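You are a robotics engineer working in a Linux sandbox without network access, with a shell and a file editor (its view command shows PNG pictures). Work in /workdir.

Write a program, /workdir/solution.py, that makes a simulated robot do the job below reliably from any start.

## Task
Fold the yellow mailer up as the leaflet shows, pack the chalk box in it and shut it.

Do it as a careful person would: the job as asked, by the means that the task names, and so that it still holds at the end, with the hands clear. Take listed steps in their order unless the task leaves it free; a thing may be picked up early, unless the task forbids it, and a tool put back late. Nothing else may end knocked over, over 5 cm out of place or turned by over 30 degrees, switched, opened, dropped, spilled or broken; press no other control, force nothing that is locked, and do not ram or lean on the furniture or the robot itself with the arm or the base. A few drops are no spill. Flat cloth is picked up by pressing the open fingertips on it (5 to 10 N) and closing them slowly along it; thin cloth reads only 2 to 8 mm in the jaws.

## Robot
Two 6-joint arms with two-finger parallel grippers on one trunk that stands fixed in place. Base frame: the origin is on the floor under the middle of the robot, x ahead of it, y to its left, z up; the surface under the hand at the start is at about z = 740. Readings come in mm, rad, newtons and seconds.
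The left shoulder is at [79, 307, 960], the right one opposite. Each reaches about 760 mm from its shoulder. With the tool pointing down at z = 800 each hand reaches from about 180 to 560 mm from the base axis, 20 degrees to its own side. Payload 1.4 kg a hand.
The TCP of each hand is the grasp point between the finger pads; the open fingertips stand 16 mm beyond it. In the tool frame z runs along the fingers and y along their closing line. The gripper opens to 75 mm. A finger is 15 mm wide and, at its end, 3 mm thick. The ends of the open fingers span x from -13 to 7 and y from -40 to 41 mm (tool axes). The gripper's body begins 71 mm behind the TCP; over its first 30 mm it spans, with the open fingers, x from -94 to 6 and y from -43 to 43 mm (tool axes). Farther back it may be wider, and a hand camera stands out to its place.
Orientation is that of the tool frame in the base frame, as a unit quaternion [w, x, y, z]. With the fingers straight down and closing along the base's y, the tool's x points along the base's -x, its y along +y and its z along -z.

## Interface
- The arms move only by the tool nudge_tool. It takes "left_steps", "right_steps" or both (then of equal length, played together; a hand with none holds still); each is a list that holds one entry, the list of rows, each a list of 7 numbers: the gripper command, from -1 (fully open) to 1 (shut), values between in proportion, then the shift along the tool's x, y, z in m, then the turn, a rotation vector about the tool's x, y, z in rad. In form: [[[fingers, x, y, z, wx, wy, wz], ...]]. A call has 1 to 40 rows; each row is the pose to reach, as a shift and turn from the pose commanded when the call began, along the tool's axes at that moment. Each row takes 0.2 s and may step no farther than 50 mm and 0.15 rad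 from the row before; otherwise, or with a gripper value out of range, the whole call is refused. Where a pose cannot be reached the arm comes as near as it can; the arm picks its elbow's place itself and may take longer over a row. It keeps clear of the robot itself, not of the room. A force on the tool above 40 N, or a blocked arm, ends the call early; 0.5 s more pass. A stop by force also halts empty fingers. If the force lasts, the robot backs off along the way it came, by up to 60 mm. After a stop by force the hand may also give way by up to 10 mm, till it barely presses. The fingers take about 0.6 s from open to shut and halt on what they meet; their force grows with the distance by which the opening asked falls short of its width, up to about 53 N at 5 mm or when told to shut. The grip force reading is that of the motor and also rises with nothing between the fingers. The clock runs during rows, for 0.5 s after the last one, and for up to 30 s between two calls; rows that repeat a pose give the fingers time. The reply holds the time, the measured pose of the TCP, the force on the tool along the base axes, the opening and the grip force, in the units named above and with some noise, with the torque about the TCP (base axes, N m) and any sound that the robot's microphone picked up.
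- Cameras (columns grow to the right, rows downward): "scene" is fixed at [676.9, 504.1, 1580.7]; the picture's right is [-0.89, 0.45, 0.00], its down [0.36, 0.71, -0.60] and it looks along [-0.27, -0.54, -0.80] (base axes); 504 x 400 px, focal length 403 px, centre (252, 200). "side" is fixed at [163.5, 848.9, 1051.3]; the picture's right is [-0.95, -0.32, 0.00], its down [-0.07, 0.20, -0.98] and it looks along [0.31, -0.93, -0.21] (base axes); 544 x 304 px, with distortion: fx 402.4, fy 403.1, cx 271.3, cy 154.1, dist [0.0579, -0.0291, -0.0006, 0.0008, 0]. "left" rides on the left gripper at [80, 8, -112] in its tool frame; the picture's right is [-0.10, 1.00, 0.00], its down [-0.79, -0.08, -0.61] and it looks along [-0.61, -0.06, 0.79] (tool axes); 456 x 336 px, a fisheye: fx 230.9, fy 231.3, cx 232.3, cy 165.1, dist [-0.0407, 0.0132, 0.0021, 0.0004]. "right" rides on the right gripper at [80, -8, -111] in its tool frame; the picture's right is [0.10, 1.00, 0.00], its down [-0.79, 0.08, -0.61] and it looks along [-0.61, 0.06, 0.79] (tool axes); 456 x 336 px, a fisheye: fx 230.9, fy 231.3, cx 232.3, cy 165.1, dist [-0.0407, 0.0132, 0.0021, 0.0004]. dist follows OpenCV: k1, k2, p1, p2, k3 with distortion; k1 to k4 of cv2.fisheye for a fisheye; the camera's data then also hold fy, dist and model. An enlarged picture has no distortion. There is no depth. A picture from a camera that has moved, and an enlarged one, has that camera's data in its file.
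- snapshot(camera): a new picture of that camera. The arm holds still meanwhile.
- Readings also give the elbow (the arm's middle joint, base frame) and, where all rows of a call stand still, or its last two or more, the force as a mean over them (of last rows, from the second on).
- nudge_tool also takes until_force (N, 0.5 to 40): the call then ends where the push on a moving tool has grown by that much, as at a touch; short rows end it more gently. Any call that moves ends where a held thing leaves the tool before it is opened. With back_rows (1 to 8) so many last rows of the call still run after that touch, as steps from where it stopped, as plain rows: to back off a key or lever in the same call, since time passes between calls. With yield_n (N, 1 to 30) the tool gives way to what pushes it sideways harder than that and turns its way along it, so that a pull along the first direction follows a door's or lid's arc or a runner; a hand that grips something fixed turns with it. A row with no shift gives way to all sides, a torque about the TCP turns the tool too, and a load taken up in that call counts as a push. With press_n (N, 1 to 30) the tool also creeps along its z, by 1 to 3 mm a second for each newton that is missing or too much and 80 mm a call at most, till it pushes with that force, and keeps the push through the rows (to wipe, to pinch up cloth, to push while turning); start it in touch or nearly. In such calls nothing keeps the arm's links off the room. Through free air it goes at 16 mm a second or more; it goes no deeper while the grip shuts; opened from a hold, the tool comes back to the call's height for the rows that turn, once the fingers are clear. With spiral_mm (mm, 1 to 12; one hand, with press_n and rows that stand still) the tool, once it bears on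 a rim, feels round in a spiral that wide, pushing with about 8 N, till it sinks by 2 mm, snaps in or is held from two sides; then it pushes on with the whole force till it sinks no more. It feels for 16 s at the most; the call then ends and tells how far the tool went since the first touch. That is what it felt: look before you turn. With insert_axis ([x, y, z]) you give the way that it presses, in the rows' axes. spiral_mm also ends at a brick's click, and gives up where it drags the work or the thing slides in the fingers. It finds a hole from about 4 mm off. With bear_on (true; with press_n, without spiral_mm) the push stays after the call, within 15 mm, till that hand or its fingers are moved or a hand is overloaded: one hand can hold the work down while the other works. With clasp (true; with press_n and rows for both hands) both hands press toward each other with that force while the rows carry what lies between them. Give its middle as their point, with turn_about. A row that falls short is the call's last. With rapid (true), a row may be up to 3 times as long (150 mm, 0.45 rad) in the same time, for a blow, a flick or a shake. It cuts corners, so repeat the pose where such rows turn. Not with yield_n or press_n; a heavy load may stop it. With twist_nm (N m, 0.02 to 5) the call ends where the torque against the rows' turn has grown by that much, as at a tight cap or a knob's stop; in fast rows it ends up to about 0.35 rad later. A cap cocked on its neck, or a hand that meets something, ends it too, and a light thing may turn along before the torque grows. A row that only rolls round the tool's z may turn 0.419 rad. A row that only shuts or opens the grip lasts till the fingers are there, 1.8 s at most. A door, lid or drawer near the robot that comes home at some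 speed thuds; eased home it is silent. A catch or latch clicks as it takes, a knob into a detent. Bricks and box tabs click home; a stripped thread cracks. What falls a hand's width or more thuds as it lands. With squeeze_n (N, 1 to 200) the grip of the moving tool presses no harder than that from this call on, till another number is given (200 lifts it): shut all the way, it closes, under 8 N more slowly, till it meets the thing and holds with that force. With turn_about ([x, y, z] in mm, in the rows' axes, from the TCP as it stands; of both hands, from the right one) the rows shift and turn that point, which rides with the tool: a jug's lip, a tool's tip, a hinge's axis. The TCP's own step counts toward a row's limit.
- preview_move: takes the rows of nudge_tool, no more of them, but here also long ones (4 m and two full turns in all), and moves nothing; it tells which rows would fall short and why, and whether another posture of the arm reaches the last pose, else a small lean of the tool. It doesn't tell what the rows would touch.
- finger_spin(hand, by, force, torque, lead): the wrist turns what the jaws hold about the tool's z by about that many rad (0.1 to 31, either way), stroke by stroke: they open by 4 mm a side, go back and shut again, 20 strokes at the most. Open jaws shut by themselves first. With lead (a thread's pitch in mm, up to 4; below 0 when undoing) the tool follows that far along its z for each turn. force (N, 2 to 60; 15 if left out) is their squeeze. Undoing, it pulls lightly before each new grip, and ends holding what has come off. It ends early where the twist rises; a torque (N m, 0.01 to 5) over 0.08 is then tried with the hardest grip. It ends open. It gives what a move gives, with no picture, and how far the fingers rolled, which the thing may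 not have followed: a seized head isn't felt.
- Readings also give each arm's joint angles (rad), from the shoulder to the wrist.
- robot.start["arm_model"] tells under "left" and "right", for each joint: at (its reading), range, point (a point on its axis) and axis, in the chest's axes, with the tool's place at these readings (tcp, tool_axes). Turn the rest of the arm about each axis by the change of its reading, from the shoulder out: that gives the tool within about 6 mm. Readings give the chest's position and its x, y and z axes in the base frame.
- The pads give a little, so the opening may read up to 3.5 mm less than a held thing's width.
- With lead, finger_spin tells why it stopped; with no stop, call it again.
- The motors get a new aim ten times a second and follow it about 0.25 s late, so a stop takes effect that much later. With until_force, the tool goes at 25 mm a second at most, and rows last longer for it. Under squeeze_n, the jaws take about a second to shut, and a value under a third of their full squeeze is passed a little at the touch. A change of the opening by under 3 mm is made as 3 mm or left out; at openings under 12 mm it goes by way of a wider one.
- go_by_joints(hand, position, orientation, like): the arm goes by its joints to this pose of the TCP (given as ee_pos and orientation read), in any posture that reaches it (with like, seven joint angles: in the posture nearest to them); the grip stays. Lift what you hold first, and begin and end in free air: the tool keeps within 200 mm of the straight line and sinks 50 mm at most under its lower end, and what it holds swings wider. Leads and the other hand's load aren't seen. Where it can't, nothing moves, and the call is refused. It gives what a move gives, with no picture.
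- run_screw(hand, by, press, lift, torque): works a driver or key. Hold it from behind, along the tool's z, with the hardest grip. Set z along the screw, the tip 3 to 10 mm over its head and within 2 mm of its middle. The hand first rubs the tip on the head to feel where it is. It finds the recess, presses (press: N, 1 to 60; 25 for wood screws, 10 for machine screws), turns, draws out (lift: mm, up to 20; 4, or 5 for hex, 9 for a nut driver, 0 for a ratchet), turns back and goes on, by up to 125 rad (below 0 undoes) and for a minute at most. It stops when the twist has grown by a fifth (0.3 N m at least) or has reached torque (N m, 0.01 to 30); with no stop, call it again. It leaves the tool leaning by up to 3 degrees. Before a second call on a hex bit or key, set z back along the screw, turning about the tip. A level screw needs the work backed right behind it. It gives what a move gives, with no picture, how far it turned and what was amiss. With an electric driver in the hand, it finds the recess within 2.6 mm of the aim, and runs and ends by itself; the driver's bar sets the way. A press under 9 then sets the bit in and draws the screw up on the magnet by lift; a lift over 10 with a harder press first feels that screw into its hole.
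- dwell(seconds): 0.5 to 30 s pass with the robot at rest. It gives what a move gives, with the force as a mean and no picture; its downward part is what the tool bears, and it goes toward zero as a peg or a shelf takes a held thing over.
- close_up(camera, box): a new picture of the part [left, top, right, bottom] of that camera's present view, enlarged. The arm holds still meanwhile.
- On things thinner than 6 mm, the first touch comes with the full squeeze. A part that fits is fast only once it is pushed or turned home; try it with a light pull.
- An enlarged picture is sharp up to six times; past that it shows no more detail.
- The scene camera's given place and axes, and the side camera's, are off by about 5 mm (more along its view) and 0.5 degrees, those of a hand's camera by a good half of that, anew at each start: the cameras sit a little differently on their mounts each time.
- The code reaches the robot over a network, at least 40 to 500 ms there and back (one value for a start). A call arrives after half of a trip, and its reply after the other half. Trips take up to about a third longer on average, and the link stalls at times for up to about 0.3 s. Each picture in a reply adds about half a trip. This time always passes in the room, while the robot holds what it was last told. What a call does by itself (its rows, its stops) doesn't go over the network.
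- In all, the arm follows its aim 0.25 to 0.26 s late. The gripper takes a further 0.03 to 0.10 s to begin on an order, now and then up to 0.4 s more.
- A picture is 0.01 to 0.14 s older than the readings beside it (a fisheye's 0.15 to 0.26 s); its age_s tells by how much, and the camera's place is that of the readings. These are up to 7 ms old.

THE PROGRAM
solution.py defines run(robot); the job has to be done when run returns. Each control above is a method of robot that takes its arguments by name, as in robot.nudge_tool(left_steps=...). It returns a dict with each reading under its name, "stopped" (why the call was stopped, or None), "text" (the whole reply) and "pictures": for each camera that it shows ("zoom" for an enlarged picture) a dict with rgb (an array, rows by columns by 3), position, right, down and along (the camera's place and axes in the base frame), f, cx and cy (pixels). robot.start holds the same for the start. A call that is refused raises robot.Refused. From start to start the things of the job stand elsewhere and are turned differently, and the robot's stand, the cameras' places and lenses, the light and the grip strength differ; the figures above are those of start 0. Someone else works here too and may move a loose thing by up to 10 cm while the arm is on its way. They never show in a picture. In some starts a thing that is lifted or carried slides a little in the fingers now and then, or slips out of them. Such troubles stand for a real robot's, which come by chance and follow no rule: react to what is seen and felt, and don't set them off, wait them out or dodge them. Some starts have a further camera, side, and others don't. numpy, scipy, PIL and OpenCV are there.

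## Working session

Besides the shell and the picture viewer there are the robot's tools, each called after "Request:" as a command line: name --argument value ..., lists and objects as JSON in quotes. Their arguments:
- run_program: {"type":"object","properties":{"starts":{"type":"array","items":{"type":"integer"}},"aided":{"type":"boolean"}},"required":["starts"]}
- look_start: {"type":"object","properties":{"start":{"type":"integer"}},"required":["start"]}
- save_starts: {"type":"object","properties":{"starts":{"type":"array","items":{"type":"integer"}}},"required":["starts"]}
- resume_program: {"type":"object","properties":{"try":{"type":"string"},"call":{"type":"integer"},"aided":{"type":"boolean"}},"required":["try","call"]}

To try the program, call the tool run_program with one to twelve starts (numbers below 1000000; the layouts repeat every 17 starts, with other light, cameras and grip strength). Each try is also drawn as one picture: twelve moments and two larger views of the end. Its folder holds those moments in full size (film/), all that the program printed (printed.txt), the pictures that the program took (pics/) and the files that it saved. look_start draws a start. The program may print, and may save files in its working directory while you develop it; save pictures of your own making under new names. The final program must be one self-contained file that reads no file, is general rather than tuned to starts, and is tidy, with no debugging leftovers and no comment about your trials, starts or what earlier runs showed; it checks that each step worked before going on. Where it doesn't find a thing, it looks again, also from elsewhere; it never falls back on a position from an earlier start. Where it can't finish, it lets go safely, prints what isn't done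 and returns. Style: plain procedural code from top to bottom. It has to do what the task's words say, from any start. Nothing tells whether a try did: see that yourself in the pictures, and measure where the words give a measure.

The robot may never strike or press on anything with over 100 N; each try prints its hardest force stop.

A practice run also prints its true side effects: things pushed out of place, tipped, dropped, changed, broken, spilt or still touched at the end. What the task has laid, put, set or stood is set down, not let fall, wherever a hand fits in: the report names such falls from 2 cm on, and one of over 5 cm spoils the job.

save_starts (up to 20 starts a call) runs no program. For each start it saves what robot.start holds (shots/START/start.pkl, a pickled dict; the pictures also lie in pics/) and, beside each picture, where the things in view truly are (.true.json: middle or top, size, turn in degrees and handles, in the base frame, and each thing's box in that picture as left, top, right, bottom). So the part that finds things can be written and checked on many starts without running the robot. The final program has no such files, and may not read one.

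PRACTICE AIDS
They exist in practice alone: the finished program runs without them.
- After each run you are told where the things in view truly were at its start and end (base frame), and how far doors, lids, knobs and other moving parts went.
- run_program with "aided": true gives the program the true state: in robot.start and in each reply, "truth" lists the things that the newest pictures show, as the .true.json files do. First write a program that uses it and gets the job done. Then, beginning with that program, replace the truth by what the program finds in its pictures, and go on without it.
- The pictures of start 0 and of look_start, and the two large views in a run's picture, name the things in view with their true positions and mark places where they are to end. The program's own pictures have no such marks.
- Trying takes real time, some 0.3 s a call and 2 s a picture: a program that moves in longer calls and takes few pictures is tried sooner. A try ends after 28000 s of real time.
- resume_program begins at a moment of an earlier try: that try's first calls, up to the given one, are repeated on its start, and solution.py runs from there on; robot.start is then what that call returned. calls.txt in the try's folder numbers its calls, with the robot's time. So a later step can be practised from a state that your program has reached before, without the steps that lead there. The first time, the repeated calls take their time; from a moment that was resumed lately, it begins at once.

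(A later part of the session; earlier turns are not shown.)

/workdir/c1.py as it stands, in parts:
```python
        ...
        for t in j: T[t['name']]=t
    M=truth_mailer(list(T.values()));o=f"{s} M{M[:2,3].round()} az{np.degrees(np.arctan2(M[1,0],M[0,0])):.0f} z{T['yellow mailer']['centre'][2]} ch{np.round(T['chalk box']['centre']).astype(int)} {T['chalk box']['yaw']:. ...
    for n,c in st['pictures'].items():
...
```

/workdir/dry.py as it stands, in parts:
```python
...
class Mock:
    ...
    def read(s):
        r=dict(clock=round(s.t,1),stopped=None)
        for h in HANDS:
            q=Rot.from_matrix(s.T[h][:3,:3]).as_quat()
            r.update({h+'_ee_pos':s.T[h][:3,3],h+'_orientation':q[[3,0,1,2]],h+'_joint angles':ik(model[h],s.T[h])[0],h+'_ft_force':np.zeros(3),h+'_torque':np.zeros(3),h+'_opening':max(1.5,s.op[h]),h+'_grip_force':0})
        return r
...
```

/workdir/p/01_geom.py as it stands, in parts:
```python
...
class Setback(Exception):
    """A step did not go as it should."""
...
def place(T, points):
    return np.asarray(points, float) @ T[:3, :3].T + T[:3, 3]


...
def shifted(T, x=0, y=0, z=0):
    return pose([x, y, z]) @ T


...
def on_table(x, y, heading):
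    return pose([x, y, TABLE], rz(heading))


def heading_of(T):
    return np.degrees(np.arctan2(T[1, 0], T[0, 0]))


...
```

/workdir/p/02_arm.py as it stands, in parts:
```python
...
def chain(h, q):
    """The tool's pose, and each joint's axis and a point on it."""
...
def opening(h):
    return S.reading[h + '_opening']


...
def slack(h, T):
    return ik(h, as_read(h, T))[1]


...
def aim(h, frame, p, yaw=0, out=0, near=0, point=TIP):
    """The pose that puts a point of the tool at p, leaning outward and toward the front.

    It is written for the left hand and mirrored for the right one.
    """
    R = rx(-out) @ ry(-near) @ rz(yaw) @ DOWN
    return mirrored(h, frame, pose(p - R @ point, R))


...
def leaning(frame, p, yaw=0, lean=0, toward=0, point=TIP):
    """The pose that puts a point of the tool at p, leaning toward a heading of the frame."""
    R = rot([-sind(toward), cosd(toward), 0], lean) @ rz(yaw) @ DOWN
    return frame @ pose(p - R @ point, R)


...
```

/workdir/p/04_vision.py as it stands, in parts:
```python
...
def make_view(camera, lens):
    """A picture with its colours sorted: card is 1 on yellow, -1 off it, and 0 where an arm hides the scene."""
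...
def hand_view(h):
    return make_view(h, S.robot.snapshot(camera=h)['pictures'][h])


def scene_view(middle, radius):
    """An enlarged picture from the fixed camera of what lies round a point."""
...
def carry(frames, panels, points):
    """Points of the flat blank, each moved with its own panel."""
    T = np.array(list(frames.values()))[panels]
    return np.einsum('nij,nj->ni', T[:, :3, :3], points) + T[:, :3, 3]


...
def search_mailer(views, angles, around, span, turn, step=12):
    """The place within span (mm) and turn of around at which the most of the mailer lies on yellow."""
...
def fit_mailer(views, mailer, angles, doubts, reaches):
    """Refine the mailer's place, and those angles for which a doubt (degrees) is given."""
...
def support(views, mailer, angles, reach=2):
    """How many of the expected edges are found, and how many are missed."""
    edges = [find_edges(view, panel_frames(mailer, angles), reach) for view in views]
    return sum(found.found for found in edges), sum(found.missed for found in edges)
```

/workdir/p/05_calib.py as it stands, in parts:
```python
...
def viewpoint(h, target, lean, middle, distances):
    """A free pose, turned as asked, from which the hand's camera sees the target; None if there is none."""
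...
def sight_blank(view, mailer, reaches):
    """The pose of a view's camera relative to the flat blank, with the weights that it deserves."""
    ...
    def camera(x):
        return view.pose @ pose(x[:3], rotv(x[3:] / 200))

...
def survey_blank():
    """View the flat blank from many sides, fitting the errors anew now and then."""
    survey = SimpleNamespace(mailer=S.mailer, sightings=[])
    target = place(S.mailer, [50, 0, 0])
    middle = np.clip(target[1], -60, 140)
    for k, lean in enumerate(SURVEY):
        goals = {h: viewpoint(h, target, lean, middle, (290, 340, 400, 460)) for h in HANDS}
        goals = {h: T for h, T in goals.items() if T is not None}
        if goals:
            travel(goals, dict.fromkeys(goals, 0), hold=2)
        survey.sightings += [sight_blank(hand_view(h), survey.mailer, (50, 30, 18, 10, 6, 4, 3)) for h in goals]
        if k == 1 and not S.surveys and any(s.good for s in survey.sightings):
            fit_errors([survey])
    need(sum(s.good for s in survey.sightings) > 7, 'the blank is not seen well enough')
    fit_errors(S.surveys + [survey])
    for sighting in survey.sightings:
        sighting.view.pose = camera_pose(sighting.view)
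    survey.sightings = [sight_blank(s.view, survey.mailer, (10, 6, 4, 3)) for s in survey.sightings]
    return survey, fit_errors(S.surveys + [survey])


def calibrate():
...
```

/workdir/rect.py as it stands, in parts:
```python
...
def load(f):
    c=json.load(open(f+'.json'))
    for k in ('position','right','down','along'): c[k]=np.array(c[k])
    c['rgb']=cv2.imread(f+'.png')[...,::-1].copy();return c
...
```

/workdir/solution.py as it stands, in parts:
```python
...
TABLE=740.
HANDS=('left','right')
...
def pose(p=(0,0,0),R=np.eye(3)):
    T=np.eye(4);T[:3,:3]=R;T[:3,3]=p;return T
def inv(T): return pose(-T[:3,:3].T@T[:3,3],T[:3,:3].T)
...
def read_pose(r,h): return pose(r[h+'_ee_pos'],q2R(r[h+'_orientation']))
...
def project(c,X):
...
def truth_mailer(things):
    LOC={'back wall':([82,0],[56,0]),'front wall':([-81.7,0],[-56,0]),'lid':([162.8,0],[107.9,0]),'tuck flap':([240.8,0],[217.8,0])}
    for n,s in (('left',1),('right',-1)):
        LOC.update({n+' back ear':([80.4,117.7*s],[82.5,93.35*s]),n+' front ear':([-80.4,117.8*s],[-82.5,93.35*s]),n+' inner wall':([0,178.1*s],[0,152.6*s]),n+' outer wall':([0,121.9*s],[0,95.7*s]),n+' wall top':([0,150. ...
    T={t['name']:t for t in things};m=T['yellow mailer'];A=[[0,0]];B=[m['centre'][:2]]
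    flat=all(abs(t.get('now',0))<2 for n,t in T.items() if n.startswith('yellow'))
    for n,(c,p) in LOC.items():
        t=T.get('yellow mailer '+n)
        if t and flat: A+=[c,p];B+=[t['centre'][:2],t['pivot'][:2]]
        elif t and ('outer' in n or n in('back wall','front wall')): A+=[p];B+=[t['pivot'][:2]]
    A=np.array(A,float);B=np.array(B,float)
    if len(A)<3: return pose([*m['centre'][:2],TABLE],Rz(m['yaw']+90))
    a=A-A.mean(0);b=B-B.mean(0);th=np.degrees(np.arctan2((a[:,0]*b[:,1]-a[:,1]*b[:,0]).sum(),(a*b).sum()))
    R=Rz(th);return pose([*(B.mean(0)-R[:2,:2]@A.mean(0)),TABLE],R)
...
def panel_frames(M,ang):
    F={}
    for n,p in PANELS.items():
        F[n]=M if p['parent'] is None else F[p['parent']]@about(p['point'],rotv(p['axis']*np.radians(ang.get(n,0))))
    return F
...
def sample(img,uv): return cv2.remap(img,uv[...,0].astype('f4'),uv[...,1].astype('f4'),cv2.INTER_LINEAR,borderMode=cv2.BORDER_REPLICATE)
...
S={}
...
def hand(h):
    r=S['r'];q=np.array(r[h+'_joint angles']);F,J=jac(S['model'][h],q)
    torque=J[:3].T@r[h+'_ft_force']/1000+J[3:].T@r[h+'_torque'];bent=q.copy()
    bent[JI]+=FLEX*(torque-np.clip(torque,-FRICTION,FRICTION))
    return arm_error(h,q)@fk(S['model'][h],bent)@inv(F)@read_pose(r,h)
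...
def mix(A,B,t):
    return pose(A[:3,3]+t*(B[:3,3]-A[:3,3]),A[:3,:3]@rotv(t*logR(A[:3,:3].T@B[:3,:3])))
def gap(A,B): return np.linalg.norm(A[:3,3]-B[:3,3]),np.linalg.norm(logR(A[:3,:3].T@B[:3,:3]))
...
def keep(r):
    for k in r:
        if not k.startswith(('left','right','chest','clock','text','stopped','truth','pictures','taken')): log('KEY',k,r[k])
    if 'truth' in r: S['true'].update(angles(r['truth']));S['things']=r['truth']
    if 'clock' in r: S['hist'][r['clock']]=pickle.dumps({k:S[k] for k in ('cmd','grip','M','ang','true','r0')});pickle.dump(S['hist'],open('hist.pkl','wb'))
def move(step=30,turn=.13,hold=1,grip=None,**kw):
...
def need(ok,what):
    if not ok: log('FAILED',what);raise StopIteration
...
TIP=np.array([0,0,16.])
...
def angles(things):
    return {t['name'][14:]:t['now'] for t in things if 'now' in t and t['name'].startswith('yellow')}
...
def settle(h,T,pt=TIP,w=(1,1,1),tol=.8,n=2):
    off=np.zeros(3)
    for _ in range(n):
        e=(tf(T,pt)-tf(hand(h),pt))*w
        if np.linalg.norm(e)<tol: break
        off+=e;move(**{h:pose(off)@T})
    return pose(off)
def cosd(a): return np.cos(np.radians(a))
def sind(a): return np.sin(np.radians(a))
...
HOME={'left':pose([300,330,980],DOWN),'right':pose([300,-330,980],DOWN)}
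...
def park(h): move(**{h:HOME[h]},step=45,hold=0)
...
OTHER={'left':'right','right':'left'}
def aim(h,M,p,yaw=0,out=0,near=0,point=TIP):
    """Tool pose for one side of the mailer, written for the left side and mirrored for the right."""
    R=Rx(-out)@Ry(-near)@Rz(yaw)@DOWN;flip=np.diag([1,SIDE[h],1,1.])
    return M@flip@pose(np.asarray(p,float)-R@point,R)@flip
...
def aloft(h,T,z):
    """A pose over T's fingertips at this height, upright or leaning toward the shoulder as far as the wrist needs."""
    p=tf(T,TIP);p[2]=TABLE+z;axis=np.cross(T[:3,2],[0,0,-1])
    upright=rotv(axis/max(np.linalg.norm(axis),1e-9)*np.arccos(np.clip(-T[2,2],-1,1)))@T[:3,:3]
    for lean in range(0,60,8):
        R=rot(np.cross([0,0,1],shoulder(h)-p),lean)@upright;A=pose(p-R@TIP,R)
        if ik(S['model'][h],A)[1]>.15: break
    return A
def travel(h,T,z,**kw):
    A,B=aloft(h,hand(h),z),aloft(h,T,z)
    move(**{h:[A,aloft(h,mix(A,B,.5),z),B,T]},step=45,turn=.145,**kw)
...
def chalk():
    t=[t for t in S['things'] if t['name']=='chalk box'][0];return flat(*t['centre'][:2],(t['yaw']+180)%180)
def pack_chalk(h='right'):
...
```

```bash
cd /workdir/p; cat > 06_look.py <<'E'
# ---------------------------------------------------------------- looking

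def lookout(h):
    """A pose beside and above the mailer from which the hand's camera sees it."""
    frames = panel_frames(S.mailer, S.angles)
    card = carry(frames, RIM_PANEL, RIM['rim'])
    target = (card.min(0) + card.max(0)) / 2
    T = viewpoint(h, target, (0, 32, 8), np.clip(target[1], -60, 140), (350, 400, 460))
    return HOME[h] if T is None else T


def take_views(hands):
    travel({h: lookout(h) for h in hands}, dict.fromkeys(hands, 0), hold=1)
    return [hand_view(h) for h in hands] + [scene_view(place(S.mailer, [40, 0, 30]), 260)]


def find_blank():
    """Find the flat blank anywhere before the robot."""
    for lean in ((0, 15, 15), (0, 30, 25), (-40, 10, 25)):
        views = [S.scene] + [hand_view(h) for h in HANDS]
        mailer, score = search_mailer(views, FLAT, on_table(370, 100, 0), 280, 180, 20)
        note(f'blank score {score:.2f}')  #dev
        if score > 0.7:
            S.mailer = fit_mailer(views, search_mailer(views, FLAT, mailer, 20, 6, 5)[0], FLAT, {}, (25, 12))[0]
            return
        travel({h: aim(h, BASE, [340, 150, 960], *lean) for h in HANDS}, hold=1)
        S.scene = make_view('scene', S.robot.snapshot(camera='scene')['pictures']['scene'])
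    raise Setback('the mailer is not found')


def align_scene_camera():
    park(*HANDS)
    sighting = sight_blank(scene_view(place(S.mailer, [60, 0, 0]), 280), S.mailer, (30, 18, 10, 6, 4, 3))
    note(f'scene {sighting.good} {sighting.camera[:3, 3] - sighting.view.given[:3, 3]}')  #dev
    if sighting.good:
        S.scene_error = sighting.camera @ inv(sighting.view.given)


def chalk_in(view):
    """The pose of the chalk box, if the view shows the whole of it lying flat."""
    corner, cell, top = np.array([130, -480]), 1.5, TABLE + CHALK[2]
    rows, columns = np.mgrid[:620, :440]
    pixels, inside = project(view, np.dstack([corner + cell * np.dstack([columns, rows]), np.full(rows.shape, top)]))
    green = cv2.morphologyEx((sample(view.green, pixels) * inside > 0).astype('u1'), cv2.MORPH_CLOSE, np.ones((9, 9)))
    blobs = cv2.findContours(green, cv2.RETR_EXTERNAL, cv2.CHAIN_APPROX_NONE)[0]
    blob = max(blobs, key=lambda blob: cv2.contourArea(cv2.convexHull(blob)), default=None)
    if blob is None or cv2.contourArea(cv2.convexHull(blob)) * cell ** 2 < 4000:
        return None
    hull = corner + cell * cv2.convexHull(blob)[:, 0]
    ways = np.array([(cosd(a), sind(a)) for a in range(0, 360, 10)])
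    eye = view.pose[:3, 3]

    def errors(x):
        corners = x[:2] + np.array([(1, 1), (1, -1), (-1, 1), (-1, -1)]) * CHALK[:2] / 2 @ rz(x[2])[:2, :2].T
        feet = eye[:2] + (corners - eye[:2]) * (eye[2] - top) / (eye[2] - TABLE)
        return (np.vstack([corners, feet]) @ ways.T).max(0) + x[3] - (hull @ ways.T).max(0)

    fit = min((least_squares(errors, [*hull.mean(0), heading, 0], loss='soft_l1') for heading in (0, 60, 120)),
              key=lambda fit: fit.cost)
    note(f'chalk {view.camera} {fit.x} worst {np.abs(fit.fun).max():.1f}', level=2)  #dev
    return on_table(*fit.x[:3]) if np.abs(fit.fun).max() < 4 and abs(fit.x[3]) < 4 else None


E
cat > 07_chalk.py <<'E'
# ---------------------------------------------------------------- the chalk box

CHALK_REST = on_table(545, -165, 90)  # clear of all the folding


def find_chalk(h):
    """Look for the chalk box, first where it was last seen and then all over the table."""
    spots = [(400, -160), (520, -130), (330, -260), (480, -290), (330, -20), (520, 20)]
    for x, y in spots if S.chalk is None else [S.chalk[:2, 3]] + spots:
        T = viewpoint(h, np.array([x, y, TABLE]), (0, 5, 12), 200, (270, 330, 400))
        if T is not None:
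            travel({h: T}, {h: 0}, hold=1)
            chalk = chalk_in(hand_view(h))
            if chalk is not None:
                S.chalk = chalk
                return
    raise Setback('the chalk box is not found')


def chalk_grip(h, goal, leans):
    """Of the grips across the box, the first with which the hand reaches both it and the goal."""
    for lean, tilt in [(lean, tilt) for tilt in (0, 8, -8) for lean in leans]:
        grip = pose(R=rx(tilt)) @ leaning(BASE, [0, 0, 7], 0, lean, 180)
        ends = [S.chalk @ pose(R=rz(turn)) for turn in (0, 180)]
        end = max(ends, key=lambda end: slack(h, end @ grip) - 0.002 * abs(heading_of(end) - 80))
        if min(slack(h, shifted(T, z=z) @ grip) for T in (end, goal) for z in (0, 60)) > 0.1:
            return end, grip
    raise Setback('the chalk box is out of reach')


def pick_up_chalk(h, goal, leans):
    """Grip the chalk box; gives its pose and the hand's pose relative to it."""
    find_chalk(h)
    for _ in range(4):
        chalk, grip = chalk_grip(h, goal, leans)
        travel({h: aloft(h, chalk @ grip, 130)}, {h: 75}, squeeze_n=200)
        move({h: shifted(chalk, z=55) @ grip}, hold=2)
        seen = chalk_in(hand_view(h))
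        note(f'over chalk {None if seen is None else seen[:2, 3] - chalk[:2, 3]}', h)  #dev
        if seen is None:
            find_chalk(h)
        elif gap(seen, chalk)[0] > 8 or abs(sind(heading_of(seen) - heading_of(chalk))) > 0.1:
            S.chalk = seen
        else:
            break
    move({h: settle(h, shifted(chalk, z=45) @ grip, tries=1) @ chalk @ grip}, step=12)
    move(grips={h: 0}, squeeze_n=20)
    need(abs(opening(h) - CHALK[1]) < 7, 'the chalk box is not in the fingers')
    return chalk, grip


def let_chalk_go(h):
    move(grips={h: 62}, squeeze_n=200, hold=2)
    T = hand(h)
    move({h: [shifted(T, z=45), aloft(h, T, 130)]}, hold=0)


def set_chalk_aside(h='right'):
    """Carry the chalk box, just over the table, to where it is out of the way."""
    park(OTHER[h])
    chalk, grip = pick_up_chalk(h, CHALK_REST, (15, 30, 45, 0))
    path = [shifted(mix(chalk, CHALK_REST, t), z=12) @ grip for t in (0, 0.25, 0.5, 0.75, 1)]
    move({h: path}, step=25, carrying=True)
    S.chalk = CHALK_REST
    need(abs(opening(h) - CHALK[1]) < 7, 'the chalk box slipped')
    move({h: shifted(CHALK_REST, z=-1) @ grip}, step=8)
    let_chalk_go(h)


E
cat > 99_run.py <<'E'
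# ---------------------------------------------------------------- the job

def begin(robot):
    S.robot, S.reading, S.arm_model = robot, robot.start, robot.start['arm_model']
    S.rest_chain = {h: chain(h, S.arm_model[h]['at']) for h in HANDS}
    S.errors, S.scene_error, S.surveys = dict.fromkeys(HANDS, USUAL_ERRORS), BASE, []
    S.aim, S.grip = {h: read_pose(h) for h in HANDS}, {h: opening(h) for h in HANDS}
    S.adrift, S.clicks = set(), 0
    S.mailer, S.angles, S.chalk = None, dict(FLAT), None
    S.scene = make_view('scene', robot.start['pictures']['scene'])


E
cat > dev.py <<'E'
import pickle, glob, time, os, traceback
np.set_printoptions(precision=1, suppress=True, linewidth=200)
D = SimpleNamespace(log=None, true={}, shown={}, things={}, calls=0, gauge=BASE, level=1, step=0, n=0, t0=time.time())
def short(k): return 'flap' if k == 'tuck flap' else k.replace('lid wing', 'wing').replace('wall top', 'top').replace(' wall', '')
def truth_mailer(things):
    LOC={'back wall':([82,0],[56,0]),'front wall':([-81.7,0],[-56,0]),'lid':([162.8,0],[107.9,0]),'tuck flap':([240.8,0],[217.8,0])}
    for n,s in (('left',1),('right',-1)):
        LOC.update({n+' back ear':([80.4,117.7*s],[82.5,93.35*s]),n+' front ear':([-80.4,117.8*s],[-82.5,93.35*s]),n+' inner wall':([0,178.1*s],[0,152.6*s]),n+' outer wall':([0,121.9*s],[0,95.7*s]),n+' wall top':([0,150.3*s],[0,147.8*s]),n+' lid wing':([164.9,106.8*s],[162,87.5*s])})
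    T={t['name']:t for t in things};m=T['yellow mailer'];A=[[0,0]];B=[m['centre'][:2]]
    flat=all(abs(t.get('now',0))<2 for n,t in T.items() if n.startswith('yellow'))
    for n,(c,p) in LOC.items():
        t=T.get('yellow mailer '+n)
        if t and flat: A+=[c,p];B+=[t['centre'][:2],t['pivot'][:2]]
        elif t and ('outer' in n or n in('back wall','front wall')): A+=[p];B+=[t['pivot'][:2]]
    A=np.array(A,float);B=np.array(B,float)
    if len(A)<3: return on_table(*m['centre'][:2],m['yaw']+90)
    a=A-A.mean(0);b=B-B.mean(0);th=np.degrees(np.arctan2((a[:,0]*b[:,1]-a[:,1]*b[:,0]).sum(),(a*b).sum()))
    return on_table(*(B.mean(0)-rz(th)[:2,:2]@A.mean(0)),th)
def log(*a):
    if D.log: print(*a, file=D.log, flush=True)
def absorb(r):
    if 'truth' not in r: return
    for t in r['truth']:
        n = t['name']
        if n.startswith('yellow') and 'now' in t: D.true[short(n[14:])] = t['now']
        if n == 'chalk box':
            if n in D.things and np.linalg.norm(np.subtract(t['centre'], D.things[n]['centre'])) > 3: log('   chalk now', t['centre'], t['yaw'], t['tilt'])
        D.things[n] = t
    if any(t['name'] == 'yellow mailer' for t in r['truth']):
        M = truth_mailer(r['truth'])
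        if hasattr(D, 'M') and gap(M, D.M)[0] > 8: log('   mailer now', M[:2, 3], round(heading_of(M)))
        D.M = M
class Spy:
    def __init__(s, robot): s.r = robot; s.start = robot.start; s.Refused = robot.Refused
    def __getattr__(s, name):
        def call(**kw):
            r = getattr(s.r, name)(**kw); D.calls += 1; D.clock = r.get('clock', getattr(D, 'clock', 0)); absorb(r)
            if r.get('stopped'): log('STOP', r['stopped'][:110])
            for k in r:
                if k.startswith(('left hand', 'right hand', 'heard')): log('KEY', k, str(r[k])[-70:])
            return r
        return call
def abbr(k): return k if ' ' not in k else ''.join(w[0] for w in k.split())
def note(tag, *hs, level=1, frame=None):
    if level > D.level or not D.log: return
    M = frame if frame is not None else S.mailer if S.mailer is not None else BASE
    o = [f"{S.reading['clock']:.0f} {tag}"]
    for h in hs:
        H = inv(M) @ hand(h); f = np.array(S.reading[h + '_ft_force']) @ M[:3, :3]
        o.append(f"{h[0].upper()}{place(H, TIP).round().astype(int)} F{f.round().astype(int)}" + (f" op{opening(h):.1f}" if opening(h) > .3 else ''))
    t = {k: v for k, v in D.true.items() if abs(v - D.shown.get(k, 0)) > 1.5}; D.shown.update(t)
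    if t: o.append(' '.join(f"{abbr(k)}={v:.0f}" for k, v in sorted(t.items())))
    log(re.sub(r'\[ +', '[', re.sub(' +', ' ', ' | '.join(o))))
def peek(tag, *hs, level=1):
    if level <= D.level and D.log and D.true: S.robot.snapshot(camera='scene')
    note(tag, *hs, level=level)
def slim(v): return SimpleNamespace(camera=v.camera, lens=v.lens, q=v.q, given=v.given, pose=v.pose, clear=np.packbits(v.card != 0))
def dump(kind, x):
    if not D.log: return
    D.n += 1
    if kind == 'survey': x = dict(mailer=x.mailer, views=[slim(s.view) for s in x.sightings])
    pickle.dump(dict(data=x, M=getattr(D, 'M', None), gauge=D.gauge, true=dict(D.true), errors=S.errors), open(f'{kind}{D.n:03d}.pkl', 'wb'))
def bare(surveys):
    return [SimpleNamespace(mailer=u.mailer, sightings=[SimpleNamespace(view=SimpleNamespace(camera=s.view.camera, q=s.view.q, given=s.view.given), relative=s.relative, good=s.good, weights=s.weights) for s in u.sightings]) for u in surveys]
def checkpoint(name):
    log(f'== {name} call {D.calls} t {S.reading["clock"]:.0f} real {time.time() - D.t0:.0f}')
    if not D.log: return
    s = {k: v for k, v in vars(S).items() if k not in ('robot', 'reading', 'surveys')}
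    s['scene'] = SimpleNamespace(camera='scene', lens=S.scene.lens, pose=S.scene.pose, card=S.scene.card.astype('i1'))
    s['surveys'] = bare(S.surveys); s['reading'] = {k: v for k, v in S.reading.items() if k not in ('pictures', 'truth')}
    pickle.dump((name, s, {k: v for k, v in vars(D).items() if k not in ('log', 't0', 'level')}), open(f'cp{D.calls:04d}.pkl', 'wb'))
def dev_begin(robot, level=1):
    """Gives the name of the step to resume at, or None."""
    D.log, D.level = open('log.txt', 'w'), level
    r = robot.start
    if r['clock'] == 0:
        absorb(r); begin(Spy(robot)); return None
    for f in sorted(glob.glob('/workdir/runs/*/cp*.pkl'), key=os.path.getmtime)[::-1]:
        name, s, d = pickle.load(open(f, 'rb'))
        if abs(d.get('clock', 0) - r['clock']) < .25 and ('left_ee_pos' not in r or np.linalg.norm(np.subtract(s['reading']['left_ee_pos'], r['left_ee_pos'])) < 3):
            vars(S).update(s); vars(D).update(d); S.robot = Spy(robot); log('resumed', f); return name
    raise RuntimeError('no checkpoint')
def compare():
    if not hasattr(D, 'M'): return ''
    E = inv(D.gauge @ D.M) @ S.mailer
    bad = {k: (round(S.angles[k]), round(v)) for k, v in D.true.items() if abs(S.angles[k] - v) > 2.5}
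    return f"M{S.mailer[:2, 3].round().astype(int)} {heading_of(S.mailer):.0f} err{E[:2, 3]} {heading_of(E):.1f} " + ' '.join(f'{abbr(k)}:{a}/{b}' for k, (a, b) in bad.items())
E
cat > t1.py <<'E'
def run(robot):
    dev_begin(robot, 2)
    try:
        checkpoint('find'); find_blank(); note('found ' + compare())
        checkpoint('cal'); calibrate(); note('cal ' + compare())
        for h in HANDS: log(h, np.round(S.errors[h], 2).tolist())
        D.gauge = S.mailer @ inv(D.M)
        align_scene_camera()
        checkpoint('chalk'); set_chalk_aside()
        views = take_views(HANDS); dump('look', [slim(v) for v in views])
        S.mailer = fit_mailer(views, search_mailer(views, FLAT, S.mailer, 110, 30)[0], FLAT, {}, (15, 8, 4, 3))[0]
        note(f'look {support(views, S.mailer, FLAT)} ' + compare()); checkpoint('end')
    except Exception: log(traceback.format_exc()); print('failed')
E
cat > ../mk.sh <<'E'
cd /workdir; cat p/[0-9]*.py p/dev.py > lib2.py; cat lib2.py p/${1:-t1}.py > solution.py; python3 -c "import ast;ast.parse(open('solution.py').read())"; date
E
cd ..; sh mk.sh
cat > o1.py <<'E'
exec(open('lib2.py').read())
import json,sys
class R:
    def snapshot(s,camera): return s.start
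for s in range(17):
    r=R();r.start=st=pickle.load(open(f'shots/{s}/start.pkl','rb'));T={}
    for f in glob.glob(f'shots/{s}/pics/*.true.json'):
        j=json.load(open(f));j=j if isinstance(j,list) else j.get('things',j)
        for t in j: T[t['name']]=t
    D.M=truth_mailer(list(T.values()));t0=time.time();begin(r);views=[S.scene]+[hand_view(h) for h in HANDS]
    sc=search_mailer(views,FLAT,on_table(370,100,0),280,180,20)[1];t1=time.time();find_blank();o=''
    for v in views:
        c=chalk_in(v);o+=f" {v.camera[0]}:"+('-' if c is None else f"{c[:2,3]-T['chalk box']['centre'][:2]}")
    target=place(S.mailer,[50,0,0]);mid=np.clip(target[1],-60,140);t2=time.time()
    n=[''.join('x' if viewpoint(h,target,l,mid,(290,340,400,460)) is not None else '.' for l in SURVEY) for h in HANDS]
    print(s,f'{sc:.2f}',compare(),f'{t1-t0:.1f}s',o,n,f'{time.time()-t2:.1f}s')
E
python3 o1.py
```

```text
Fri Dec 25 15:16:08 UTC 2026
0 2.54 M[367 -33] 17 err[8.4 0.9] -0.5  5.8s  s:- l:- r:[-4.1 -0.2] ['xxxxxxxxx', 'xxxxxxxxx'] 3.5s
1 2.01 M[282 209] -20 err[22.3 -7.2] 7.1  5.8s  s:[4.8 3.4] l:- r:[ -0.1 -25.9] ['xxxxxx.xx', 'xxx.xx.xx'] 6.1s
2 2.45 M[345 124] -14 err[-5.8  6.8] 0.3  5.2s  s:- l:- r:- ['xxxxxxxxx', 'xxxxxxxxx'] 3.8s
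3 2.31 M[255  79] -1 err[8.  2.9] 0.0  7.4s  s:[7.8 3. ] l:[ 34.9 -11.5] r:[19.7  2.7] ['xxx.xx.xx', 'xxx.xx.xx'] 5.6s
4 2.30 M[336 160] 25 err[-2.7  1.4] -0.3  6.6s  s:- l:- r:[ 0.7 33.6] ['xxxxxxxxx', 'xxx.xxxxx'] 5.3s
5 1.79 M[454 186] 30 err[-6.3 -6.3] 0.3  6.3s  s:- l:- r:[-16.2  -8.9] ['xxxxx.xxx', 'x.xxx.xxx'] 5.1s
6 2.21 M[392 154] 23 err[6.3 6.7] -1.0  8.4s  s:- l:- r:[-5.9  0.9] ['xxxxx.xxx', 'xxxxx.xxx'] 4.5s
7 1.77 M[329 162] 17 err[-10.1  18. ] 1.8  6.8s  s:[ 8.  -2.7] l:- r:- ['xxxxxxxxx', 'xxx.xxxxx'] 5.6s
8 2.43 M[297 125] 6 err[-5.5  9.1] 0.5  7.4s  s:- l:- r:[-0.1 15.2] ['xxx.xx.xx', 'xxx.xx.xx'] 5.2s
9 2.30 M[311  85] 4 err[-0.2 -0. ] -0.1  6.4s  s:- l:- r:[-8.1 -0.6] ['xxxxxx.xx', 'xxxxxx.xx'] 3.9s
10 1.54 M[380 145] 44 err[  7.9 -18. ] 4.5  5.2s  s:- l:- r:- ['xxxxxxxxx', 'xxxxx.xxx'] 4.6s
11 2.32 M[327 106] -31 err[-4.7 -3. ] 0.2  7.1s  s:- l:[-1.8 -2. ] r:- ['xxxxxx.xx', 'xxxxxx.xx'] 4.1s
12 1.97 M[320 186] 35 err[-3.4  3.7] -0.5  7.9s  s:- l:- r:- ['xxxxxxxxx', 'xxx.xx.xx'] 5.1s
13 2.08 M[275 151] 6 err[-2.4  1.2] -2.6  7.4s  s:- l:[-11.6  -8.4] r:- ['xxxxxx.xx', 'xxx.xx.xx'] 4.9s
14 2.23 M[445 283] -21 err[ 1. 13.] -0.4  5.9s  s:[7.7 2.1] l:- r:- ['xxxxx.xxx', 'x.x.x.xxx'] 6.7s
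15 2.41 M[299  69] 25 err[6.2 4.2] -1.1  6.2s  s:- l:- r:- ['xxx.xx.xx', 'xxx.xx.xx'] 4.2s
16 1.79 M[333 122] -21 err[-8.4 -0.4] 0.1  5.1s  s:- l:[-10.7   5.5] r:[-42.3   1.5] ['xxxxxxxxx', 'xxxxxxxxx'] 4.3s
```

```bash
cd /workdir; python3 - <<'E'
s=open('p/05_calib.py').read()
s=s.replace("""        survey.sightings += [sight_blank(hand_view(h), survey.mailer, (50, 30, 18, 10, 6, 4, 3)) for h in goals]
""","""        for view in map(hand_view, goals):
            seeming = search_mailer([view], FLAT, survey.mailer, 72, 12)[0]
            survey.sightings.append(sight_blank(view, seeming, (28, 18, 10, 6, 4, 3)))
""")
open('p/05_calib.py','w').write(s)
E
sh mk.sh
```

```text
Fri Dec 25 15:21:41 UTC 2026
```

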